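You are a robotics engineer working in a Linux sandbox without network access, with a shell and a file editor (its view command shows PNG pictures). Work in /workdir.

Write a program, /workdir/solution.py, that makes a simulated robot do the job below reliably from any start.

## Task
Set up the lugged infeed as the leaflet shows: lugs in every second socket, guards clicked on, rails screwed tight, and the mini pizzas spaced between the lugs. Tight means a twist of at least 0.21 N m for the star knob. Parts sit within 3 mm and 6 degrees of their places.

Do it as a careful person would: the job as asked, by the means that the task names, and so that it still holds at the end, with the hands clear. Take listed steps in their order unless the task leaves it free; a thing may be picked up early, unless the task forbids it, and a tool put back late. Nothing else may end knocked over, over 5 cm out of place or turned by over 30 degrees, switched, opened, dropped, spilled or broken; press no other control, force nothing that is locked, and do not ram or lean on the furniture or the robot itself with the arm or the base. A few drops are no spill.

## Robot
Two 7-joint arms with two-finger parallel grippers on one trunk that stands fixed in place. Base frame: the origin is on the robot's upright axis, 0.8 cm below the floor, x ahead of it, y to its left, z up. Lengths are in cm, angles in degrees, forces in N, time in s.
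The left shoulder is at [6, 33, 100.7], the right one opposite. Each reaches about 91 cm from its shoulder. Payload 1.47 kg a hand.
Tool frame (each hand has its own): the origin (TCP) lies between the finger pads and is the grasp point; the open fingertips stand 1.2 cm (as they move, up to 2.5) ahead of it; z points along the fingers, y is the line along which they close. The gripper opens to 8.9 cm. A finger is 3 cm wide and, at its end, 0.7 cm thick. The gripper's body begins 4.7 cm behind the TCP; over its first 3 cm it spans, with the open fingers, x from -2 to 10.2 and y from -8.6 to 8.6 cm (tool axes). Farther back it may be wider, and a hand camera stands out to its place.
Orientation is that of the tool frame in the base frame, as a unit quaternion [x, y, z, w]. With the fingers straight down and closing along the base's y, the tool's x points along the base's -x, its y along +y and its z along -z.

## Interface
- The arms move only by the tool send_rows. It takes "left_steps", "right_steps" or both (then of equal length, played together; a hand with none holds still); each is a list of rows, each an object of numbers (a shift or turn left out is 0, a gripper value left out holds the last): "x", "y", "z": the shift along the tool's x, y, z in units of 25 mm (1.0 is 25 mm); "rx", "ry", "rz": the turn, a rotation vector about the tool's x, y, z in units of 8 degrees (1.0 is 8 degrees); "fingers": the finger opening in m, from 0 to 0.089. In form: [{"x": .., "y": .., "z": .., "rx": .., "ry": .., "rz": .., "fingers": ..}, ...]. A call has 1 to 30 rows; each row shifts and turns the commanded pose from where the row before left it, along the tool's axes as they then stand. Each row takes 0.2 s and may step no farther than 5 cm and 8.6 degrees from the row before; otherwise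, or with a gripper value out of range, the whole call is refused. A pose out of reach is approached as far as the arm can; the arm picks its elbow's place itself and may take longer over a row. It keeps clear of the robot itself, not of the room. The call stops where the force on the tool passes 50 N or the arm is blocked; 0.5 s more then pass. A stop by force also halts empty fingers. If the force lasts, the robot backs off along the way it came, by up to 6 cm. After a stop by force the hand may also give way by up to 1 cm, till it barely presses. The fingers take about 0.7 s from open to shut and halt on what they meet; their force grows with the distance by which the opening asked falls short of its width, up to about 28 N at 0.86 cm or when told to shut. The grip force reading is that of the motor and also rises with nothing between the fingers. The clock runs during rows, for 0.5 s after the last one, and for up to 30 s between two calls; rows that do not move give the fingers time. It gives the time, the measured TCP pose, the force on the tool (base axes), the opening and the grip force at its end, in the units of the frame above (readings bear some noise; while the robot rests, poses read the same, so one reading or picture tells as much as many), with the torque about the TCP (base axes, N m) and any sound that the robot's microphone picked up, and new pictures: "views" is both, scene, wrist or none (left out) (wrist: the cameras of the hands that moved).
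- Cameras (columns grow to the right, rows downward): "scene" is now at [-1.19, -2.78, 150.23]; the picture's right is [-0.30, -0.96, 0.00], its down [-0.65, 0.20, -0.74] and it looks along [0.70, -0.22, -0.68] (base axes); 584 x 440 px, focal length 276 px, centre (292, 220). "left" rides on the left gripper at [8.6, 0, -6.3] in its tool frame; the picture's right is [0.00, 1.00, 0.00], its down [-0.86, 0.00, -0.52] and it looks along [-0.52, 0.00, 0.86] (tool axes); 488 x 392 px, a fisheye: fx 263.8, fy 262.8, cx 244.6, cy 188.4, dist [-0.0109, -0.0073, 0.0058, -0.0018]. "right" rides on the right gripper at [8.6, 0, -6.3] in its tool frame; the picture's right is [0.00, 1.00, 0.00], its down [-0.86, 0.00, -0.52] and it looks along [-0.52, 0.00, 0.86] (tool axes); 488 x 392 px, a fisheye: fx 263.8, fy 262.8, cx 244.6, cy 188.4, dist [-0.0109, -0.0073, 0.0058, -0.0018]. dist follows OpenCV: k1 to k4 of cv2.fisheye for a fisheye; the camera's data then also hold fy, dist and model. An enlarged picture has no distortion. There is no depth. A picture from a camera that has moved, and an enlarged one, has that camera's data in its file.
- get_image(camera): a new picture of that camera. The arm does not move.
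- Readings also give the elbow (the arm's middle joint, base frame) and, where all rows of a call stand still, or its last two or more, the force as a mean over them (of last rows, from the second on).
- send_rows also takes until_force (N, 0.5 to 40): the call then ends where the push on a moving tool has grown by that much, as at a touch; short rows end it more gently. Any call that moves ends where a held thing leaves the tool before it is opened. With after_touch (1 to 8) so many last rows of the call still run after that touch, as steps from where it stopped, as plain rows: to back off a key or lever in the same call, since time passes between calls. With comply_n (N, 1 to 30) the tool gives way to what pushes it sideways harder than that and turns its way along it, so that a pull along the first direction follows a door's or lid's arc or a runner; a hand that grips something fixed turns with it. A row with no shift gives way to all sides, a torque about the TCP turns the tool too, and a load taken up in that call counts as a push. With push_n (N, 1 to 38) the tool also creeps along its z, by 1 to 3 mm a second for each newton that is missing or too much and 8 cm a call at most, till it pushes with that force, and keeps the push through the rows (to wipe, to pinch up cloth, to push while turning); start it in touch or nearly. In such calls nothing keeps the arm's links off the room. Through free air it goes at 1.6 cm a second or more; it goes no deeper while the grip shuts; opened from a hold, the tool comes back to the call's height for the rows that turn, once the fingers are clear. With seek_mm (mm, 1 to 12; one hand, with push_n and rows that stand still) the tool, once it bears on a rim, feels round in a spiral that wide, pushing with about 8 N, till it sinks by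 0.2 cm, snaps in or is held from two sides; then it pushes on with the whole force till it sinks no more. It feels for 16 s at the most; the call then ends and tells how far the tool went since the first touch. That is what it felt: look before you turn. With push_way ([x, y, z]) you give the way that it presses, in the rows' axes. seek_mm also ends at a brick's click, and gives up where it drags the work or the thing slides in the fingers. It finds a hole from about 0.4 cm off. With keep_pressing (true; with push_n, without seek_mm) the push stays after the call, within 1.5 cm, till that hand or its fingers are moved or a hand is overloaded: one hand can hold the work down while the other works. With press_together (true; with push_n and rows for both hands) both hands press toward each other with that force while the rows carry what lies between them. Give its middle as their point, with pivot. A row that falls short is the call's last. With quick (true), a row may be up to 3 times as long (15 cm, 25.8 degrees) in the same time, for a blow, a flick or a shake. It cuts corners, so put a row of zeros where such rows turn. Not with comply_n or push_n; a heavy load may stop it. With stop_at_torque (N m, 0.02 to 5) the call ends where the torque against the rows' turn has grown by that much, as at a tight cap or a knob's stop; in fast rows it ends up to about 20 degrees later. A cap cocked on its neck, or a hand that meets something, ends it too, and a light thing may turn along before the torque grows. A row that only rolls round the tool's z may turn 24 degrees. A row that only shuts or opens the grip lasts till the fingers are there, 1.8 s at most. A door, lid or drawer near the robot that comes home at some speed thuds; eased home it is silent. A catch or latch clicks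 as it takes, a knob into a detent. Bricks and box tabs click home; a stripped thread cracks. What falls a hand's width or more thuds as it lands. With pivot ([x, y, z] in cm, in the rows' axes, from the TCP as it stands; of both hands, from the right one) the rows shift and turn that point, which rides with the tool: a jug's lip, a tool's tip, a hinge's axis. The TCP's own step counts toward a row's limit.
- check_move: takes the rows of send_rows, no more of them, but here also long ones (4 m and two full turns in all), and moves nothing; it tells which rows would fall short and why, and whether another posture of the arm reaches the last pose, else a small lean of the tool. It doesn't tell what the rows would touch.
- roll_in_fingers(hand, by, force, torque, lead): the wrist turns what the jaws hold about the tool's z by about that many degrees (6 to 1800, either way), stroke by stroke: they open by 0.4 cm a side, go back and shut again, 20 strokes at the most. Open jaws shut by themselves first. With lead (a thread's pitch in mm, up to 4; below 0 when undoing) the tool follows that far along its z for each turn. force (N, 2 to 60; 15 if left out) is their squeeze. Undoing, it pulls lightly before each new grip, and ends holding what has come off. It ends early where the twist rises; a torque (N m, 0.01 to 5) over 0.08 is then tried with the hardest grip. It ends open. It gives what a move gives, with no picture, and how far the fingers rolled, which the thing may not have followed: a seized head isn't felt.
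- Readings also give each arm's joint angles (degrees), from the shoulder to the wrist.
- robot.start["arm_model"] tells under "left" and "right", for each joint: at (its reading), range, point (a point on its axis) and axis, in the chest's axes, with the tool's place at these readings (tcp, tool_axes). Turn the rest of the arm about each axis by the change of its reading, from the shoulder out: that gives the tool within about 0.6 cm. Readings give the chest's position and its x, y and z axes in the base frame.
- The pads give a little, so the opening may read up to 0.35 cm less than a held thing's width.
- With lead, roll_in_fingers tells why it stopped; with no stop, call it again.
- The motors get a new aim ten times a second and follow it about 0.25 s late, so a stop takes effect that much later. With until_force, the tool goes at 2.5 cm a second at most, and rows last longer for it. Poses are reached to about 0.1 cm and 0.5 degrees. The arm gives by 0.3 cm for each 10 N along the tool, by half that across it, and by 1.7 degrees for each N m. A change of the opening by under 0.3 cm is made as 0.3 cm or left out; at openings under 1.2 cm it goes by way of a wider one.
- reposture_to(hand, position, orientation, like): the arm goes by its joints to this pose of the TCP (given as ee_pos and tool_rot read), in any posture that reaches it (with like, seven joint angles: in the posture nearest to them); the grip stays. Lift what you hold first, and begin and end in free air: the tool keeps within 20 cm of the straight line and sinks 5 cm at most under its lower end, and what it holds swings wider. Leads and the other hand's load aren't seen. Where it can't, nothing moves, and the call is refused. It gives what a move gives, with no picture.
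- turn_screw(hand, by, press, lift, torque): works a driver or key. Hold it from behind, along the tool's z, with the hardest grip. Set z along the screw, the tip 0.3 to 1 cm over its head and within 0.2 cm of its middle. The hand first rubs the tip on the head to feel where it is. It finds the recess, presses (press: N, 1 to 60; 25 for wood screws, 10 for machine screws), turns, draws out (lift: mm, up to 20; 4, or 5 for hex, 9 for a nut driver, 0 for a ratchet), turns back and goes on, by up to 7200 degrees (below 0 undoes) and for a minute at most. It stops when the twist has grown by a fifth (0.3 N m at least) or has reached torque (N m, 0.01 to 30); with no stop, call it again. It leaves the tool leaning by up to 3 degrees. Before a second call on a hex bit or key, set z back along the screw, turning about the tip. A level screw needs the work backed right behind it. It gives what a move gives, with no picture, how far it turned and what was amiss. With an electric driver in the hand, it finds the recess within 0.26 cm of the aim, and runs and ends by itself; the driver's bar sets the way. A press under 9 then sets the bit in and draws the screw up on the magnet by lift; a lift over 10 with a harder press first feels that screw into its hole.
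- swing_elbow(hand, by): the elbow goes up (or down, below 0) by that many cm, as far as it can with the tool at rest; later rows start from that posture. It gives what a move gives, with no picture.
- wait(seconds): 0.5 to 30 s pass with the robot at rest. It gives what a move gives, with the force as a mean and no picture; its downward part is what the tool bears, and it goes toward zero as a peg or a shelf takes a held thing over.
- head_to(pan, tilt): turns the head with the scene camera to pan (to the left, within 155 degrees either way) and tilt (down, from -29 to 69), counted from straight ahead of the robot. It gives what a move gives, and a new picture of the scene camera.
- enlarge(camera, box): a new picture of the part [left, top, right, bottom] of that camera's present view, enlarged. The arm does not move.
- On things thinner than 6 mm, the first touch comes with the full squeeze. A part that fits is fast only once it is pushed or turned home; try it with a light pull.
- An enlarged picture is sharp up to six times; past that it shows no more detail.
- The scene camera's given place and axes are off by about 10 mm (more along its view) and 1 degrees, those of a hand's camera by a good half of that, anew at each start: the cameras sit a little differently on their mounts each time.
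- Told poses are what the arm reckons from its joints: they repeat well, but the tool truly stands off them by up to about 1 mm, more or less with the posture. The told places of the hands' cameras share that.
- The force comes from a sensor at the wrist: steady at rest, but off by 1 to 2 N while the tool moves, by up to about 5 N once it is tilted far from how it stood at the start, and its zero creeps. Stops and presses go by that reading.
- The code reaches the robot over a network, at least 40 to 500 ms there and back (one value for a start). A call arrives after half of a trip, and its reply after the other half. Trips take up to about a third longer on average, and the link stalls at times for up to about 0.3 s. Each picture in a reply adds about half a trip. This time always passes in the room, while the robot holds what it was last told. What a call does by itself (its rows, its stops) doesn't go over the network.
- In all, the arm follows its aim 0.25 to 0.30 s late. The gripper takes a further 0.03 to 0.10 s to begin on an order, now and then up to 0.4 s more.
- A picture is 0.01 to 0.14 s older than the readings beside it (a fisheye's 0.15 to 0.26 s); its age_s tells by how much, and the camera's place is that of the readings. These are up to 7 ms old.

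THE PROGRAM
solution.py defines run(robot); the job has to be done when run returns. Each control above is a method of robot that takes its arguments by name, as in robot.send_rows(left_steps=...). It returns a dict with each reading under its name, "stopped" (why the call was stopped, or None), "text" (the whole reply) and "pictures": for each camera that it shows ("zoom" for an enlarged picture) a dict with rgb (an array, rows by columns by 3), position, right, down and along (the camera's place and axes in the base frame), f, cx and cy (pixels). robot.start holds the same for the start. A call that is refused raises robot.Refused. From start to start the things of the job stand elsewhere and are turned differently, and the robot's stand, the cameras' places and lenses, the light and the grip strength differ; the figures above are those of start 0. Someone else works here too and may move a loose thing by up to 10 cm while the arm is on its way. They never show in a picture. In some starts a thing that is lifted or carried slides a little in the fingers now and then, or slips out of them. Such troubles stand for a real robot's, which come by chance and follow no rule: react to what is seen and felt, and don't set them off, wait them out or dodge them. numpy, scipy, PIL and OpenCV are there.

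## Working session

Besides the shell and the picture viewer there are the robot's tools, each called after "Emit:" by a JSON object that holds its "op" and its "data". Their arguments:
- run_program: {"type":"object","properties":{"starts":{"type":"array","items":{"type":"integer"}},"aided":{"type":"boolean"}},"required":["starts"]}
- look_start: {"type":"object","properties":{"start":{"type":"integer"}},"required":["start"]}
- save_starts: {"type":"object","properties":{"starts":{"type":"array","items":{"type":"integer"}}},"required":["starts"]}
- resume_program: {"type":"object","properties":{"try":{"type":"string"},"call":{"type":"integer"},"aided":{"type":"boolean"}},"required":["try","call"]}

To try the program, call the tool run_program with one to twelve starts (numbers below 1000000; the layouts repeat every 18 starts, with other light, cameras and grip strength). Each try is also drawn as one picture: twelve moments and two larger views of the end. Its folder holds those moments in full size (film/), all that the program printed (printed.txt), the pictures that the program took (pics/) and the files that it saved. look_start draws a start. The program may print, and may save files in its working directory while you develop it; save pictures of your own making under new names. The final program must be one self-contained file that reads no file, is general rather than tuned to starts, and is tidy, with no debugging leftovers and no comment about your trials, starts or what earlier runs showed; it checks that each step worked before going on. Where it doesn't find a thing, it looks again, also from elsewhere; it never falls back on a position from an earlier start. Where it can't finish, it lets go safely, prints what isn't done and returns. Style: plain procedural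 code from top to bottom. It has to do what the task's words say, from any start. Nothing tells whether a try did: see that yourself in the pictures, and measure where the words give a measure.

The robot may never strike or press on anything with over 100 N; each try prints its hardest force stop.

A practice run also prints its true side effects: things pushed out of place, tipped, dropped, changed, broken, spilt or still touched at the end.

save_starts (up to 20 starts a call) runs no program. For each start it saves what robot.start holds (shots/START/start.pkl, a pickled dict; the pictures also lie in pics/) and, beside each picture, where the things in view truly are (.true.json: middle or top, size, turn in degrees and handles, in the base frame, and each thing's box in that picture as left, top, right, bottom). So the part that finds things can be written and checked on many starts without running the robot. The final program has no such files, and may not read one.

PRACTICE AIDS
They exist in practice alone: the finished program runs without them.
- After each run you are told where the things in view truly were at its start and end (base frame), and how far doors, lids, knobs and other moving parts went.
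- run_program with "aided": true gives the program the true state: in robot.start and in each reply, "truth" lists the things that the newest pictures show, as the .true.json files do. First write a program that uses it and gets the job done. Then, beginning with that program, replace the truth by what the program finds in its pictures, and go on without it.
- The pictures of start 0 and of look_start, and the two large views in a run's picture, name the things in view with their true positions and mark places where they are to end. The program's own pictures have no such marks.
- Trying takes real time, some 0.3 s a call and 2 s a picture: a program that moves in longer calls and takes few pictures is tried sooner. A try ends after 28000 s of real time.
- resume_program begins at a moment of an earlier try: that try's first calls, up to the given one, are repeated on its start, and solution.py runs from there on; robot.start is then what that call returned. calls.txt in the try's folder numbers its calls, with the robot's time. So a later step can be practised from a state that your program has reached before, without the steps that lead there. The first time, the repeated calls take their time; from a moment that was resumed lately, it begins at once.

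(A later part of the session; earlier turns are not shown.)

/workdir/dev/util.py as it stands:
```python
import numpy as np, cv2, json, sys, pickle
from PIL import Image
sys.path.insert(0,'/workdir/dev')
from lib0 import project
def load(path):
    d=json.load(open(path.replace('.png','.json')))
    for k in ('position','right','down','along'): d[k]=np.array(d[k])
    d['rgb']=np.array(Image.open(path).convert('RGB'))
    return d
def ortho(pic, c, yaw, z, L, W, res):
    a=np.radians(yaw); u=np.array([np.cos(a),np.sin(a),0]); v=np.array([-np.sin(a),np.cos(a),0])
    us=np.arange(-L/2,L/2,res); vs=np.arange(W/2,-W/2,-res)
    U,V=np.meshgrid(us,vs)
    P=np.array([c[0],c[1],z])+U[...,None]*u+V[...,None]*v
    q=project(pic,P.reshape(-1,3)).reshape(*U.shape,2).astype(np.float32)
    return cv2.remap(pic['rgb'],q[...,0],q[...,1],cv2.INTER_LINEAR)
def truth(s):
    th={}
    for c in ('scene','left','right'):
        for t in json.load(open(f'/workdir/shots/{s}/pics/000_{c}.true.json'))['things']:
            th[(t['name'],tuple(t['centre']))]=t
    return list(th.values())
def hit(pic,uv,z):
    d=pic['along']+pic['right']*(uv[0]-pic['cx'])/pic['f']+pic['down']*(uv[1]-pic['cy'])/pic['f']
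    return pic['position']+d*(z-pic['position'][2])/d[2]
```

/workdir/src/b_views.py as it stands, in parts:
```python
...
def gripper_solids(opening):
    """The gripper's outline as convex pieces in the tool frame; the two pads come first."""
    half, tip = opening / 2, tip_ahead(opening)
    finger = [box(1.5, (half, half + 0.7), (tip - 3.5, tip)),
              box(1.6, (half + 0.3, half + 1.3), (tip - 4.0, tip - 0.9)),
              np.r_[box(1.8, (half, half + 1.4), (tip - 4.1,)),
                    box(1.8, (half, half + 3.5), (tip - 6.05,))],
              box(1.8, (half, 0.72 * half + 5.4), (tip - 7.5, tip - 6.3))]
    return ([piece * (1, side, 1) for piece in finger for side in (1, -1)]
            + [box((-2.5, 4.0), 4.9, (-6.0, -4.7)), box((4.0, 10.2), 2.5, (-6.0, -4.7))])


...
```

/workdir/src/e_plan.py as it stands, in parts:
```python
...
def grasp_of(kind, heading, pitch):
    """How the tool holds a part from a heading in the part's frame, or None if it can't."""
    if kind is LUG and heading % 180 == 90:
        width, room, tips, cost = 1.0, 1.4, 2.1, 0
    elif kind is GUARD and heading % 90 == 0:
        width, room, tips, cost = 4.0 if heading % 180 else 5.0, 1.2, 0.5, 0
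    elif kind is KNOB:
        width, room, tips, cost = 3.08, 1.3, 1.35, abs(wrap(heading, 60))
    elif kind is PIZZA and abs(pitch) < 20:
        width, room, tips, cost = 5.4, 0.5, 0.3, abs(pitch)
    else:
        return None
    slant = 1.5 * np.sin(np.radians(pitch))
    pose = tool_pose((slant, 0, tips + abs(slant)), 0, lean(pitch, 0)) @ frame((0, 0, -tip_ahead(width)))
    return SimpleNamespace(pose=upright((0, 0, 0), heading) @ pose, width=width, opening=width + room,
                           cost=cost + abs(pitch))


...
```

```bash
cd /workdir && cat src/f_handle.py src/x_run.py dev/hooks.py dev/e8.py dev/build.sh dev/t_plan.py dev/env.py
```

```text
# ---------------------------------------------------------------- handling the small parts

def inspect(arm, part):
    """Measures a part again from close by. False if it is not where it was thought to be."""
    low, high = bounds(part.kind)
    pose = arm.bed @ part.pose
    view = look_closely(arm, apply(pose, box(*zip(low - 1, high + 1))))
    quality, pose = measure(view, part.kind, pose)
    if quality > 0.6:
        part.pose = inv(arm.bed) @ pose
    return quality > 0.6


def check_hold(arm, width):
    if abs(arm.opening - width) > 0.85 or arm.squeeze < 0.8:
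        raise Mishap("the part is not in the fingers")


def squared(held, kind):
    """A part's pose in the tool frame once the jaws have centred it and turned it square."""
    turn = 0 if kind is PIZZA else wrap(bearing(held[1, :3]) - 90, 60 if kind is KNOB else 90)
    return shifted(held @ upright((0, 0, 0), turn), (0, -held[1, 3], 0))


def pick(arm, part, grasp):
    """Takes a part up; gives its pose in the tool frame."""
    hover = grasp.pose @ frame((0, 0, -HOVER))
    go(arm, within_reach(arm, arm.bed @ part.pose @ hover), grasp.opening + 0.6 * (part.kind is PIZZA))
    if not inspect(arm, part):
        raise Mishap(f"the {part.kind.name} is not where it was")
    pose = arm.bed @ part.pose
    settle(arm, pose @ hover)
    if not move(arm, pose @ grasp.pose, 0.4, until_force=6):
        raise Mishap("the fingers met something")
    grip(arm, PIZZA_GRIP if part.kind is PIZZA else 0)
    check_hold(arm, grasp.width)
    held = squared(inv(arm.pose) @ pose, part.kind)
    if not move(arm, raised(arm.aim, 2.5), 0.5, until_force=15):
        raise Mishap(arm.stopped)
    return held


def around(step, rings_out):
    """Shifts on a honeycomb around a point, the nearest first."""
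    span = range(-rings_out, rings_out + 1)
    return sorted((step * np.array([a + b / 2, 0.866 * b, 0]) for a, b in product(span, span)
                   if abs(a + b) <= rings_out), key=lambda shift: round(norm(shift), 2))


def lower(arm, tool, force=4):
    """Lowers the tool until what it holds bears on something; gives its height over the pose."""
    move(arm, raised(tool, -0.25), 0.15, until_force=force)
    return arm.pose[2, 3] - tool[2, 3]


def feel_in(arm, tool, rim, slack, width):
    """Taps around a pose until the held part sinks past a rim this high above it."""
    for shift in around(0.16, 2):
        place = shifted(tool, arm.bed[:3, :3] @ shift)
        settle(arm, raised(place, rim + 0.4))
        height = lower(arm, place)
        check_hold(arm, width)
        if height < slack:
            return
        move(arm, raised(place, rim + 0.4))
    raise Mishap("the part did not go in")


def let_go(arm, opening):
    grip(arm, opening)
    move(arm, arm.aim @ frame((0, 0, -HOVER)), 1.5)


def press_guard(arm, guard):
    """Presses a guard down with the shut fingertips until it clicks."""
    heading, swing = heading_and_swing(arm.aim)
    top = apply(arm.bed @ guard, (0, 0, 2 + 1.5 * np.sin(np.radians(norm(swing)))))
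    tool = tool_pose(top, heading, swing) @ frame((0, 0, -tip_ahead(2)))
    for force in (30, 38, 38):
        if "snap" in arm.sounds or "click" in arm.sounds:
            break
        grip(arm, 2)
        settle(arm, raised(tool, 1.4))
        lower(arm, tool)
        send(arm, [arm.aim] * 12, push_n=force, push_way=(-tool[2, :3]).tolist())
        move(arm, raised(arm.aim, HOVER), 1)
    if "snap" not in arm.sounds and "click" not in arm.sounds:
        raise Mishap("the guard did not click")
    grip(arm, 6.2)


def twist(arm, axis, angle, step=23.9, **options):
    """Turns the tool about an upright axis; an upright tool turns about its own."""
    leaning = norm(heading_and_swing(arm.aim)[1]) > 1.5
    count = int(np.ceil(abs(angle) / (min(step, 8.4) if leaning else step)))
    return send(arm, [turned(arm.aim, a * UP, axis) if leaning else arm.aim @ upright((0, 0, 0), -a)
                      for a in np.linspace(0, angle, count + 1)[1:]], **options)


def screw_knob(arm, leg):
    """Starts the held knob on its stud and screws it down, stroke by stroke, until it is tight."""
    tool, axis = arm.bed @ leg.end @ leg.grasp.pose, (arm.bed @ leg.end)[:3, 3]
    settle(arm, raised(tool, KNOB_TRAVEL + 0.5))
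    height, angle, caught = lower(arm, raised(tool, KNOB_TRAVEL - 0.2)) + KNOB_TRAVEL - 0.2, 0, False
    while angle < 9 * 360:
        check_hold(arm, leg.grasp.width)
        move(arm, raised(arm.aim, -0.15))
        last = angle + leg.stroke > 5 * 360
        if not twist(arm, axis, -leg.stroke, 8 if last else 23.9, stop_at_torque=0.12):
            break
        angle += leg.stroke
        if angle >= 480 and not caught:
            caught = not move(arm, raised(arm.aim, 0.9), 0.15, until_force=7)
            if not caught:
                raise Mishap("the knob did not catch the thread")
        grip(arm, leg.grasp.opening)
        twist(arm, axis, leg.stroke)
        settle(arm, raised(tool, max(0, height - THREAD_PITCH * angle / 360)))
        grip(arm, 0)
    twist(arm, axis, -40, 2, stop_at_torque=0.2)
    send(arm, [arm.aim] * 3)


def put(arm, part, held, leg):
    """Carries the held part to the leg's end, and fits it there or sets it down."""
    kind, tool = part.kind, arm.bed @ leg.end @ inv(held)
    if kind.round:
        tool = arm.bed @ leg.end @ leg.grasp.pose
        tool = shifted(tool, (arm.bed @ leg.end - tool @ held)[:3, 3])
    travel(arm, raised(tool, HOVER), CARRY_HEIGHT + bounds(kind)[0][2] + 0.5)
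    check_hold(arm, leg.grasp.width)
    arm.sounds = ""
    part.pose = leg.end
    if kind is LUG:
        feel_in(arm, tool, 1.4, 0.4, leg.grasp.width)
    elif kind is GUARD and leg.final:
        feel_in(arm, tool, 1.1, 0.5, leg.grasp.width)
    elif kind is KNOB and leg.final:
        screw_knob(arm, leg)
    else:
        move(arm, raised(tool, 0.6), 0.4, until_force=5)
        lower(arm, raised(tool, 0.15), 3)
    part.pose = upright(leg.end[:3, 3], yaw_of(inv(arm.bed) @ arm.pose @ held))
    let_go(arm, leg.grasp.opening)
    if kind is GUARD and leg.final:
        press_guard(arm, leg.end)


def fit(job, kind, goal, topping=None):
    """Brings a part of a kind to its goal and checks that it sits there."""
    for _ in range(8):
        part = find(job, kind, goal, topping)
        leg = route(job, part, goal)
        try:
            if leg.cost == np.inf:
                raise Mishap(f"no hand can get at the {kind.name}")
            put(leg.arm, part, pick(leg.arm, part, leg.grasp), leg)
            if not inspect(leg.arm, part):
                raise Mishap(f"the {kind.name} is not where it was put")
            if leg.final and distance(part.pose, goal) < (0.2 if kind is PIZZA else 0.4):
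                part.pose, part.fitted = goal, True
                return
        except (Mishap, job.robot.Refused) as trouble:
            print(f"Trying again: {trouble}.")
            let_go(leg.arm, min(leg.arm.opening + 1.2, FULL_OPENING))
            job.parts = [other for other in job.parts if other is not part]
            look_over(job, *part.pose[:2, 3])
    raise Unfinished(f"a {kind.name} could not be fitted")


# ---------------------------------------------------------------- the job

def get_ready(robot):
    """Finds and measures the infeed, and surveys the parts around it."""
    left, right = arms = [make_arm(robot, name) for name in SHOULDERS]
    left.other, right.other = right, left
    left.bed = right.bed = find_bed(robot, arms)
    job = SimpleNamespace(robot=robot, parts=[], fixtures=[], arms=[])
    for arm in (right, left):
        if norm((apply(arm.bed, (10 * arm.side, 0, 0)) - arm.shoulder)[:2]) < 80:
            calibrate(arm)
            job.arms.append(arm)
    return job


def fit_lugs(job):
    find(job, LUG, np.eye(4))
    lugs = np.array([part.pose[:3, 3] for part in job.parts if part.kind is LUG])
    middle, half = (lugs.max(0) + lugs.min(0)) / 2, np.ptp(lugs, axis=0)[:2] / 2 + 2.6
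    job.fixtures.append((upright(middle), half, 0, TABLE_Z + 2))
    for x in SOCKET_XS[::-2]:
        fit(job, LUG, upright((x, 0, -1.4)))


def fit_guards(job):
    for x, y in LOOKOUTS[1:6]:
        look_over(job, x, y)
    for x in (BLOCK_X, -BLOCK_X):
        fit(job, GUARD, upright((x, 0, DECK_Z)))


def place_pizzas(job):
    for x in SOCKET_XS[1::2]:
        fit(job, PIZZA, upright((x, 0, DECK_Z)), "spinach" if x % 20 else "pepperoni")


# ==== DEV HOOKS
import pickle as _pk, time as _tm, traceback as _tb, builtins as _bi
np.set_printoptions(suppress=True,precision=2,linewidth=220)
class _S: t=0; n=0; depth=0; truth=None; f=None; job=None; views=0
def note(*a):
    if _S.f is None: _S.f=open('log.txt','w')
    _bi.print(f'{_S.n:4d} {_S.t:6.0f} '+' '*_S.depth,*a,file=_S.f,flush=True)
def print(*a): note('PRINT',*a); _bi.print(_S.n,*a)
def _p(P): return f'({P[0,3]:.2f},{P[1,3]:.2f},{P[2,3]:.2f} y{yaw_of(P):.1f} t{tilt_of(P):.1f})'
def _f(x):
    if isinstance(x,np.ndarray): return _p(x) if x.shape==(4,4) else (str(x) if x.size<8 else 'arr')
    if isinstance(x,SimpleNamespace):
        if hasattr(x,'name'): return x.name
        if hasattr(x,'kind'): return x.kind.name+_p(x.pose)
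        if hasattr(x,'grasp'): return f'leg[{x.arm.name} c{x.cost:.0f} {_f(x.grasp)} end{_p(x.end)} {x.final} {getattr(x,"stroke","")}]'
        if hasattr(x,'width'): return f'grasp{_p(x.pose)}'
        return '.'
    if isinstance(x,(float,np.floating)): return f'{x:.2f}'
    if isinstance(x,tuple): return '('+','.join(map(_f,x))+')'
    if isinstance(x,list): return f'list{len(x)}'
    return str(x)[:40]
def _state(a): return f'at{_p(inv(a.bed)@a.pose)} F{a.force@a.bed[:3,:3]} T{a.torque@a.bed[:3,:3]} w{a.opening} g{a.squeeze} J{np.round(a.joints).astype(int)}'
def _wrap(name,state=False,pre=False,post=None):
    g=globals()
    if name not in g: return
    fn=g[name]
    def w(*a,**k):
        args=' '.join(map(_f,a))+' '+' '.join(f'{q}={_f(v)}' for q,v in k.items())
        if pre: note('>',name,args)
        _S.depth+=1
        try: r=fn(*a,**k)
        finally: _S.depth-=1
        if not pre or r is not None: note(name,'' if pre else args,'->',_f(r),_state(a[0]) if state else '')
        if post: post(r,*a)
        return r
    g[name]=w
class _R:
    def __init__(s,r): s.r=r; s.start=r.start; s.Refused=r.Refused
    def __getattr__(s,n):
        def call(**k):
            _S.n+=1
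            try: r=getattr(s.r,n)(**k)
            except s.r.Refused as e: note('REFUSED',n,e); raise
            _S.t=r.get('time',_S.t); _S.truth=r.get('truth',_S.truth)
            h=[l for l in r['text'].splitlines() if l.startswith('heard')]
            if h: note('HEARD',h)
            if r['stopped'] and 'as much as was asked' not in r['stopped']: note('STOP',r['stopped'][:150])
            return r
        return call
def _save(job,name):
    arms=[{k:v for k,v in vars(a).items() if k not in('robot','other')} for a in (job.arms[0],job.arms[0].other)]
    _pk.dump(dict(arms=arms,n=len(job.arms),fixtures=job.fixtures,parts=[dict(vars(p),kind=p.kind.name) for p in job.parts]),open(name,'wb'))
def _view(v,arm,pic):
    _pk.dump(dict(n=_S.n,hand=arm.name,mount=arm.mount,gain=arm.gain,bed=arm.bed,camera=arm.camera,opening=arm.opening,truth=_S.truth,pic=dict(pic,rgb=cv2.imencode('.png',pic['rgb'])[1])),open('views.pkl','ab'))
def _truth(r,arm,part,*a):
    note('    now',_f(part))
    T=[t for t in _S.truth or [] if part.kind.name in t['name']]
    if T:
        t=min(T,key=lambda t:norm(t['centre']-(arm.bed@part.pose)[:3,3])); note('    true',apply(inv(arm.bed),t['centre']),round(t['yaw']-yaw_of(arm.bed),1),t['tilt'])
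_hv=hand_view
def hand_view(arm,pic):
    v=_hv(arm,pic); _view(v,arm,pic); return v
_ms=measure
def measure(*a,**k):
    r=_ms(*a,**k); _S.q=r[0]; return r
for _n in ('fit','pick','put','press_guard','screw_knob','fit_rail','draw_rail','lay_rail'): _wrap(_n,pre=True)
for _n in ('lower','twist','check_hold','travel','go','let_go'): _wrap(_n,state=True)
for _n in ('route','find_bed','bed_in_scene','rail_grasp','held_pose'): _wrap(_n)
_wrap('inspect',post=lambda r,*a:(note('    q',round(_S.q,2)),_truth(r,*a)))
_wrap('adjust',post=lambda r,a,S:note('    ',[len(s[1]) for s in S],a.mount[:3,3],turn_of(a.mount),_p(a.bed),round(yaw_of(a.bed),2)))
_wrap('look_over',post=lambda r,job,*a:note('    parts',*[_f(p) for p in job.parts if not p.fitted]))
_run=run
def run(robot):
    try: _run(_R(robot))
    except Exception: note(_tb.format_exc()); raise
    note('END cpu',round(_tm.process_time()))
def run(robot):
    job=get_ready(robot); fit_lugs(job); fit_guards(job); 
    for a in job.arms: park(a)
    _save(job,'job.pkl'); note('SAVED')
    place_pizzas(job)
#!/bin/bash
cd /workdir; cat src/[a-y]_*.py "$@" dev/hooks.py > solution.py; python3 -c "import ast;ast.parse(open('solution.py').read())"; python3 -m pyflakes solution.py 2>/dev/null | head; wc -l solution.py
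exec(open('/workdir/dev/env.py').read())
from layouts import bed_of,STANDS
def world(s):
    b,T=bed_of(s); bed=upright(b[:3],b[3])
    arms=[SimpleNamespace(name=n,shoulder=np.array(SHOULDERS[n]),bed=bed,side=1 if n=='right' else -1) for n in ('right','left')]
    job=SimpleNamespace(parts=[],fixtures=[(upright((-39.4,-4.05,0)),(5.1,7.1),0,TABLE_Z+2)],arms=[a for a in arms if norm((apply(bed,(10*a.side,0,0))-a.shoulder)[:2])<80])
    for t in T:
        for k in KINDS:
            if k.name in t['name']:
                P=inv(bed)@upright(t['centre'],t['yaw']+30*(k is KNOB))@frame((0,1.95*(k is RAIL),0)); P[2,3]=k.level
                job.parts.append(SimpleNamespace(kind=k,pose=P,fitted=False,topping=t['name'].split()[0] if k is PIZZA else None))
    return job
def sim(job,kind,goal,top=None):
    out=''
    for _ in range(3):
        loose=[p for p in job.parts if p.kind is kind and p.topping==top and not p.fitted]
        if not loose: loose=[SimpleNamespace(kind=kind,pose=upright((40,-1,kind.level) if kind is PIZZA else (goal[0,3]*.3,-11,TABLE_Z),20),fitted=False,topping=top)]; job.parts+=loose
        part=min(loose,key=lambda p:distance(p.pose,goal)); leg=route(job,part,goal)
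        if leg.cost==np.inf: out+='FAIL'; break
        out+=f'{leg.arm.name[0]}{180-tilt_of(leg.grasp.pose):.0f}'; part.pose=leg.end
        if leg.final: out+=f'/{leg.stroke}'*(kind is KNOB); break
    part.pose,part.fitted=goal,True; return out
if __name__=='__main__':
  for s in map(int,sys.argv[1:]):
    job=world(s); t=time.time(); o=[sim(job,LUG,upright((x,0,-1.4))) for x in SOCKET_XS[::-2]]+['|']+[sim(job,GUARD,upright((x,0,.3))) for x in(28.9,-28.9)]+['|']
    for p,g in zip([p for p in job.parts if p.kind is RAIL],(upright((0,-3.8,.3)),upright((0,3.8,.3),180))): p.pose,p.fitted=g,True
    o+=[sim(job,KNOB,upright((x,y,KNOB_SEAT))) for y in(6.55,-6.55) for x in(-15,15)]+['|']+[sim(job,PIZZA,upright((x,0,.3)),"spinach" if x%20 else "pepperoni") for x in SOCKET_XS[1::2]]
    print(s,*o,round(time.time()-t),flush=True)
import sys,glob,pickle,time,json
sys.path.insert(0,'/workdir/dev')
for _f in sorted(glob.glob('/workdir/src/[a-y]_*.py')): exec(compile(open(_f).read(),_f,'exec'))
from show import sheet
np.set_printoptions(suppress=True,precision=2,linewidth=200)
def fake(d,mount=None):
    return SimpleNamespace(gain=np.ones(3),mount=np.eye(4) if mount is None else mount,camera=d['camera'],opening=d['opening'],name=d['hand'])
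```

View /workdir/start0/pics/000_scene.png

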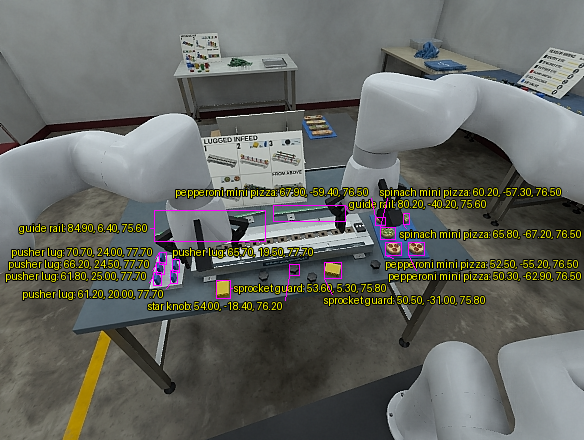

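```bash
cd /workdir && cat dev/layouts.py dev/show.py; ls runs; ls runs/013*; cat dev/e7.py
```

```text
import sys,os; sys.path.insert(0,'/workdir/dev')
from util import *
from lib0 import *
np.set_printoptions(suppress=True,precision=1,linewidth=170)
STANDS=list(range(18))+[32,68]
def bed_of(s):
    T=truth(s); Lg=np.array([t['centre'] for t in T if t['name']=='pusher lug'])
    c=Lg.mean(0); y0=[t['yaw'] for t in T if t['name']=='pusher lug'][0]
    q=Rot.from_euler('z',-y0,degrees=True).apply(Lg-c); m=np.c_[np.sign(q[:,0])*2.5,np.round(q[:,1]/4.5)*4.5]
    yaw=y0+np.degrees(np.sum(m[:,0]*q[:,1]-m[:,1]*q[:,0])/np.sum(m*m))
    return np.r_[c+Rot.from_euler('z',yaw,degrees=True).apply([39.4,4.05,1.85]),yaw],T
def Wb(b,p): return Rot.from_euler('z',b[3],degrees=True).apply(p)+b[:3]
def Lb(b,p): return Rot.from_euler('z',-b[3],degrees=True).apply(np.array(p)-b[:3])
def stretch(hand,p,z):
    a=p-24.68*z-SH[hand]; al=a@z
    return np.hypot(al,np.linalg.norm(a-al*z)-7.6)
def zdir(t,toward): return tool(0,t,toward)[:,2]
def need(hand,tip,toward,lim=64.2,ahead=2.4):
    for t in range(0,75):
        z=zdir(t,toward)
        if stretch(hand,tip-ahead*z,z)<lim: return t
    return 99
if __name__=='__main__':
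  for s in STANDS:
    b,T=bed_of(s); print(s,'bed',b,end=' | ')
    for t in T:
        if t['name']=='guide rail':
            r=np.r_[t['centre'],t['yaw']]; bar=Wb(r,[0,1.95,-.3]); h=min(SH,key=lambda h:np.linalg.norm(bar-SH[h]))
            tw=(t['yaw']+180)%180-90
            print('rail',Lb(b,bar)[:2],round(wrap(t['yaw']-b[3])),h[0],need(h,bar,tw,ahead=2.0),end=' ')
    print('| studs',[min(need(h,p,bearing(h,p),ahead=1.8) for h in SH) for p in (Wb(b,[u,6.55,3.5]) for u in(-15,15))],end=' ')
    print('farbar',min(need(h,Wb(b,[0,3.8,2]),b[3]+90) for h in SH),'guards',[Lb(b,t['centre'])[:2] for t in T if 'guard' in t['name']])
import pickle,sys,numpy as np,cv2
from PIL import Image, ImageDraw
def sheet(ims,cols,out,size=None,labels=None):
    ims=[Image.fromarray(np.clip(i,0,255).astype(np.uint8)).convert('RGB') for i in ims]
    if size: ims=[i.resize((size,int(size*i.height/i.width)),Image.LANCZOS) for i in ims]
    w=max(i.width for i in ims); h=max(i.height for i in ims)
    M=Image.new('RGB',(w*cols,h*((len(ims)+cols-1)//cols)))
    for k,i in enumerate(ims):
        if labels: ImageDraw.Draw(i).text((3,3),str(labels[k]),fill=(255,0,255))
        M.paste(i,(w*(k%cols),h*(k//cols)))
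    M.save(out)
002_start0
003_start0
008_start0
009_start0
010_start0
011_start0
012_start1
012_start17
012_start2
012_start5
013_start1
013_start17
runs/013_start1:
calls.txt
film
film.png
pics
printed.txt
solution.py

runs/013_start17:
calls.txt
film
film.png
pics
printed.txt
solution.py
def posture(arm, pose):
    wrist = apply(pose, (0, 0, -WRIST_BACK)) - arm.shoulder
    plane = upright((0, 0, 0), bearing(wrist))
    fingers = pose[:3, 2] @ plane[:3, :3]
    tilt = np.arctan2(fingers[0], -fingers[2])
    out, up = norm(wrist[:2]) - WRIST_SIDE * np.cos(tilt), wrist[2] - WRIST_SIDE * np.sin(tilt)
    span = np.clip(np.hypot(out, up), 10, 64.8)
    upper, fore = (np.degrees(np.arccos((a * a + span * span - b * b) / (2 * a * span))) for a, b in ((29.77, 35.12), (35.12, 29.77)))
    shoulder, elbow = bearing((up, out)) - upper - 10.2, upper + fore + 23
    side = 1 if arm.name == "right" else -1
    roll = np.clip(wrap(bearing(wrist) - heading_and_swing(pose)[0]), -170, 170)
    return [side * bearing(wrist), shoulder, 0, elbow, 0, 180 - np.degrees(tilt) - shoulder - elbow, side * roll]
def rep(arm,pose):
    like=[float(x) for x in posture(arm,pose)]
    try:
        r=arm.robot.reposture_to(hand=arm.name,position=pose[:3,3].tolist(),orientation=Rotation.from_matrix(pose[:3,:3]).as_quat().tolist(),like=like)
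    except arm.robot.Refused as e:
        print('REFUSED',pose[:3,3],e); return
    take_readings(arm,r); arm.aim=pose
    print('t',r['time'],'err',arm.pose[:3,3]-pose[:3,3],norm(turn_of(inv(pose)@arm.pose)).round(2),'J',np.round(arm.joints).astype(int),'dJ',np.abs(np.array(arm.joints)-like).max().round(),arm.stopped)
def run(robot):
    np.set_printoptions(suppress=True,precision=2,linewidth=200)
    arms={n:make_arm(robot,n) for n in SHOULDERS}
    T=robot.start['truth']; Lg=np.array([t['centre'] for t in T if t['name']=='pusher lug']); yaw=T[0]['yaw']
    bed=upright(apply(upright(Lg.mean(0),yaw),[39.45,4.05,1.8]),yaw); H=yaw+90
    a=arms['left']; rep(a,tool_pose(apply(upright(a.shoulder,50),(50,0,0)),50))
    a=arms['right']
    for p,h,t in (((15,0,20),0,31),((40,0,12),0,0),((20,-15,12),0,0),((20,-15,12),170,0),((-5,-15,12),-90,0),((29,0,12),90,0),((0,4,12),-90,5),((25,17,8),90,20),((15,-6,12),0,0)):
        P=tool_pose(apply(bed,p),H+h,lean(t,H)); P=within_reach(a,P); rep(a,P)
        if t<30:
            Q=within_reach(a,raised(P,-4)); move(a,Q); print('    down',a.pose[:3,3]-Q[:3,3],np.round(a.joints).astype(int))
    for k in range(10):
        Q=shifted(a.aim,(.05,.05,0)); move(a,Q); print(a.pose[:3,3]-Q[:3,3],end=' ')
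    print()
    for sg in (-1,1,1,-1,-1,1,1):
        send(a,[a.aim@upright((0,0,0),sg*23.9*k) for k in range(1,7)]); print(a.pose[:3,3]-a.aim[:3,3],norm(turn_of(inv(a.aim)@a.pose)).round(2),np.round(a.joints).astype(int),a.text.split('\n')[0])
```

```bash
cd /workdir && sed -i 's/width, room, tips, cost = 1.0, 1.4, 2.1, 0/width, room, tips, cost = 1.0, 1.3, 2.6, 0/' src/e_plan.py && sed -i 's/box(1.6, (half + 0.3, half + 1.3), (tip - 4.0, tip - 0.9))/box(1.6, (half + 0.3, half + 1.3), (tip - 4.0, tip - 1.1))/' src/b_views.py && timeout 550 python3 dev/t_plan.py 0 1 5 13 17 68 && dev/build.sh dev/e8.py
```

```text
0 l8r0 l8r0 r22 l16 l4 l0 | r0 l0 | r22/120 r0/240 l0/240 r0/240 | r4 r0 r0 r0 r0 2
1 l4r0 l4r0 l12 l0 l0 l0 | r0 l0l0 | l8/120 r0/240 l0/240 r0/240 | r0l4 r4 r0 r0 r0 2
5 l4r0 l12 l0 l0 l0 l0 | r0 l0 | l0/240 r8/120 l0/240 l0/240 | r4l0 r4l0 r4 r0 r0 3
13 l16r4 l16r4 l22 l8 l0 l0 | r0 l4l0 | l22/60 r8/120 l0/240 r0/240 | r0l16 r16 r0 r0 r0 3
17 r8 r0 r0 r30 r22 r8 | r0 r0 | r0/240 r0/240 r0/240 r0/240 | r0 r0 r0 r0 r0 2
68 r0 r0 r0 r12 r4 r0 | r0 r0 | r0/240 r0/240 r0/240 r0/240 | r0 r0 r0 r0 r0 2
1191 solution.py
```

Emit:
{"op": "run_program", "data": {"starts": [0,1,5,17], "aided": true}}

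```text
start 0: the program ran to its end; ended at 609 s after 419 calls; force stops 0; side effects: none; picture: runs/014_start0/film.png
truly, at the start (base frame, cm): pusher lug middle [61.8, 25.0, 77.7], turned -96.0 degrees; pusher lug middle [61.2, 20.0, 77.7], turned -96.0 degrees; pusher lug middle [66.2, 24.5, 77.7], turned -96.0 degrees; pusher lug middle [65.7, 19.5, 77.7], turned -96.0 degrees; pusher lug middle [70.7, 24.0, 77.7], turned -96.0 degrees; pusher lug middle [70.2, 19.0, 77.7], turned -96.0 degrees; guide rail middle [84.9, 6.4, 75.6], turned -88.0 degrees; guide rail middle [80.2, -40.2, 75.6], turned -96.0 degrees; pepperoni mini pizza middle [52.5, -55.2, 76.5], turned -105.0 degrees; spinach mini pizza middle [65.8, -67.2, 76.5], turned -55.0 degrees; pepperoni mini pizza middle [50.3, -62.9, 76.5], turned -5.0 degrees; spinach mini pizza middle [60.2, -57.3, 76.5], turned 45.0 degrees; pepperoni mini pizza middle [67.9, -59.4, 76.5], turned 95.0 degrees; sprocket guard middle [53.6, 5.3, 75.8], turned -97.0 degrees; sprocket guard middle [50.5, -31.0, 75.8], turned -33.0 degrees; star knob middle [54.0, -18.4, 76.2], turned -90.0 degrees
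truly, at the end (base frame, cm): pusher lug middle [68.4, 7.2, 80.4], turned -96.0 degrees; pusher lug middle [65.1, -22.6, 80.4], turned -97.0 degrees; pusher lug middle [67.3, -2.8, 80.4], turned -96.0 degrees; pusher lug middle [64.1, -32.6, 80.4], turned -96.0 degrees; pusher lug middle [66.2, -12.7, 80.4], turned -96.0 degrees; pusher lug middle [63.0, -42.5, 80.4], turned -96.0 degrees; guide rail middle [84.9, 6.4, 75.6], turned -88.0 degrees; guide rail middle [80.2, -40.2, 75.6], turned -96.0 degrees; pepperoni mini pizza middle [67.9, 2.3, 80.7], turned -22.0 degrees; spinach mini pizza middle [64.7, -27.5, 80.7], turned 30.0 degrees; pepperoni mini pizza middle [63.6, -37.5, 80.7], turned 79.0 degrees; spinach mini pizza middle [66.9, -7.6, 80.7], turned 87.0 degrees; pepperoni mini pizza middle [65.8, -17.5, 80.7], turned 178.0 degrees; sprocket guard middle [68.8, 11.0, 80.8], turned -96.0 degrees; sprocket guard middle [62.6, -46.4, 80.8], turned -96.0 degrees; star knob middle [54.0, -18.4, 76.2], turned -90.0 degrees
331 Trying again: the pizza is not where it was.
346 Trying again: stopped in row 5 (right hand): the held thing left the tool; the commanded pose is now the measured one.

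start 1: the program ran to its end; ended at 637 s after 440 calls; force stops 0; side effects: none; picture: runs/014_start1/film.png
truly, at the start (base frame, cm): pusher lug middle [58.9, 36.3, 76.5], turned -91.0 degrees; pusher lug middle [58.8, 31.3, 76.5], turned -91.0 degrees; pusher lug middle [63.4, 36.3, 76.5], turned -91.0 degrees; pusher lug middle [63.3, 31.3, 76.5], turned -91.0 degrees; pusher lug middle [67.9, 36.2, 76.5], turned -91.0 degrees; pusher lug middle [67.8, 31.2, 76.5], turned -91.0 degrees; guide rail middle [82.2, 22.4, 74.4], turned -99.0 degrees; guide rail middle [83.6, -33.1, 74.4], turned -89.0 degrees; pepperoni mini pizza middle [57.1, -46.5, 75.3], turned -90.0 degrees; spinach mini pizza middle [73.1, -54.6, 75.3], turned -40.0 degrees; pepperoni mini pizza middle [57.1, -54.5, 75.3], turned 10.0 degrees; spinach mini pizza middle [65.1, -46.6, 75.3], turned 60.0 degrees; pepperoni mini pizza middle [73.1, -46.6, 75.3], turned 110.0 degrees; sprocket guard middle [54.8, 14.0, 74.6], turned -85.0 degrees; sprocket guard middle [51.8, -26.8, 74.6], turned -88.0 degrees; star knob middle [55.3, 24.2, 74.9], turned 88.0 degrees
truly, at the end (base frame, cm): pusher lug middle [67.2, 19.2, 79.2], turned -91.0 degrees; pusher lug middle [66.9, -10.8, 79.2], turned -91.0 degrees; pusher lug middle [67.1, 9.2, 79.2], turned -91.0 degrees; pusher lug middle [66.8, -20.8, 79.2], turned -91.0 degrees; pusher lug middle [67.0, -0.8, 79.2], turned -91.0 degrees; pusher lug middle [66.7, -30.8, 79.2], turned -91.0 degrees; guide rail middle [82.2, 22.4, 74.4], turned -99.0 degrees; guide rail middle [83.6, -33.1, 74.4], turned -89.0 degrees; pepperoni mini pizza middle [67.2, 14.4, 79.5], turned -18.0 degrees; spinach mini pizza middle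 [66.9, -15.6, 79.5], turned 34.0 degrees; pepperoni mini pizza middle [67.1, -5.5, 79.5], turned 93.0 degrees; spinach mini pizza middle [67.2, 4.4, 79.5], turned 139.0 degrees; pepperoni mini pizza middle [66.7, -25.7, 79.5], turned -173.0 degrees; sprocket guard middle [67.3, 23.1, 79.6], turned 89.0 degrees; sprocket guard middle [66.7, -34.7, 79.6], turned 89.0 degrees; star knob middle [55.3, 24.2, 74.9], turned 88.0 degrees

start 5: the program crashed; ended at 668 s after 436 calls; force stops 0; side effects: none; picture: runs/014_start5/film.png
truly, at the start (base frame, cm): pusher lug middle [56.7, 48.0, 76.7], turned -88.0 degrees; pusher lug middle [56.9, 43.0, 76.7], turned -88.0 degrees; pusher lug middle [61.2, 48.2, 76.7], turned -88.0 degrees; pusher lug middle [61.4, 43.2, 76.7], turned -88.0 degrees; pusher lug middle [65.7, 48.3, 76.7], turned -88.0 degrees; pusher lug middle [65.9, 43.3, 76.7], turned -88.0 degrees; guide rail middle [80.8, 32.9, 74.5], turned -81.0 degrees; guide rail middle [82.1, -19.4, 74.5], turned -88.0 degrees; pepperoni mini pizza middle [56.8, -33.4, 75.4], turned -102.0 degrees; spinach mini pizza middle [70.8, -44.4, 75.4], turned -52.0 degrees; pepperoni mini pizza middle [55.2, -41.2, 75.4], turned -2.0 degrees; spinach mini pizza middle [64.6, -35.0, 75.4], turned 48.0 degrees; pepperoni mini pizza middle [72.5, -36.6, 75.4], turned 98.0 degrees; sprocket guard middle [52.1, 21.5, 74.8], turned -59.0 degrees; sprocket guard middle [52.7, -11.3, 74.8], turned -45.0 degrees; star knob middle [55.0, 2.3, 75.1], turned -67.0 degrees
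truly, at the end (base frame, cm): pusher lug middle [65.8, 31.3, 79.4], turned -88.0 degrees; pusher lug middle [66.7, 1.3, 79.4], turned -88.0 degrees; pusher lug middle [66.1, 21.3, 79.4], turned -89.0 degrees; pusher lug middle [67.0, -8.7, 79.4], turned -88.0 degrees; pusher lug middle [66.4, 11.3, 79.4], turned -88.0 degrees; pusher lug middle [67.3, -18.7, 79.4], turned -88.0 degrees; guide rail middle [80.8, 32.9, 74.5], turned -81.0 degrees; guide rail middle [82.1, -19.4, 74.5], turned -88.0 degrees; pepperoni mini pizza middle [66.6, 6.4, 79.6], turned -38.0 degrees; spinach mini pizza middle [70.8, -44.4, 75.4], turned -52.0 degrees; pepperoni mini pizza middle [66.7, 6.5, 81.3], turned 71.0 degrees; spinach mini pizza middle [64.6, -35.0, 75.4], turned 48.0 degrees; pepperoni mini pizza middle [66.6, 6.4, 83.0], turned 163.0 degrees; sprocket guard middle [65.6, 35.2, 79.8], turned 92.0 degrees; sprocket guard middle [67.4, -22.6, 79.8], turned 92.0 degrees; star knob middle [55.0, 2.3, 75.1], turned -67.0 degrees
318 Trying again: stopped in row 1 (left hand): the held thing left the tool; the commanded pose is now the measured one.
351 Trying again: the pizza is not where it was.
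379 Trying again: the pizza is not where it was put.
Traceback (most recent call last):
  File "solution.py", line 1189, in run
    try: _run(_R(robot))
         ~~~~^^^^^^^^^^^
  File "solution.py", line 1113, in run
    place_pizzas(job)
    ~~~~~~~~~~~~^^^^^
  File "solution.py", line 1108, in place_pizzas
    fit(job, PIZZA, upright((x, 0, DECK_Z)), "spinach" if x % 20 else "pepperoni")
    ~~~^^^^^^^^^^^^^^^^^^^^^^^^^^^^^^^^^^^^^^^^^^^^^^^^^^^^^^^^^^^^^^^^^^^^^^^^^^^
  File "solution.py", line 1146, in w
    try: r=fn(*a,**k)
           ~~^^^^^^^^
  File "solution.py", line 1056, in fit
    part = find(job, kind, goal, topping)
  File "solution.py", line 766, in find
    raise Unfinished(f"no loose {kind.name} was found")
<run_path>.Unfinished: no loose pizza was found

start 17: the program ran to its end; ended at 549 s after 345 calls; force stops 0; side effects: none; picture: runs/014_start17/film.png
truly, at the start (base frame, cm): pusher lug middle [72.7, -4.7, 76.3], turned -132.0 degrees; pusher lug middle [69.3, -8.4, 76.3], turned -132.0 degrees; pusher lug middle [76.0, -7.7, 76.3], turned -132.0 degrees; pusher lug middle [72.6, -11.4, 76.3], turned -132.0 degrees; pusher lug middle [79.3, -10.7, 76.3], turned -132.0 degrees; pusher lug middle [76.0, -14.4, 76.3], turned -132.0 degrees; guide rail middle [78.4, -32.6, 74.2], turned -128.0 degrees; guide rail middle [50.8, -69.8, 74.2], turned -130.0 degrees; pepperoni mini pizza middle [13.6, -63.5, 75.1], turned -169.0 degrees; spinach mini pizza middle [21.2, -82.6, 75.1], turned -85.0 degrees; pepperoni mini pizza middle [9.8, -71.4, 75.1], turned -35.0 degrees; spinach mini pizza middle [21.2, -71.3, 75.1], turned 15.0 degrees; pepperoni mini pizza middle [26.9, -76.9, 75.1], turned 65.0 degrees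; sprocket guard middle [48.3, -23.1, 74.4], turned -167.0 degrees; sprocket guard middle [24.2, -47.2, 74.4], turned -132.0 degrees; star knob middle [32.7, -43.7, 74.8], turned -134.0 degrees
truly, at the end (base frame, cm): pusher lug middle [67.6, -22.9, 79.0], turned -132.0 degrees; pusher lug middle [47.4, -45.2, 79.0], turned -132.0 degrees; pusher lug middle [60.8, -30.3, 79.0], turned -132.0 degrees; pusher lug middle [40.7, -52.6, 79.0], turned -132.0 degrees; pusher lug middle [54.1, -37.8, 79.0], turned -132.0 degrees; pusher lug middle [33.9, -60.0, 79.0], turned -132.0 degrees; guide rail middle [78.4, -32.6, 74.2], turned -128.0 degrees; guide rail middle [50.8, -69.8, 74.2], turned -130.0 degrees; pepperoni mini pizza middle [64.4, -26.7, 79.3], turned -76.0 degrees; spinach mini pizza middle [44.2, -48.9, 79.3], turned 7.0 degrees; pepperoni mini pizza middle [37.5, -56.2, 79.3], turned 73.0 degrees; spinach mini pizza middle [57.7, -34.0, 79.3], turned 106.0 degrees; pepperoni mini pizza middle [50.9, -41.5, 79.3], turned 142.0 degrees; sprocket guard middle [70.2, -20.1, 79.4], turned -132.0 degrees; sprocket guard middle [31.3, -62.9, 79.4], turned 48.0 degrees; star knob middle [32.7, -43.7, 74.8], turned -134.0 degrees
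227 Trying again: the guard is not where it was.
```

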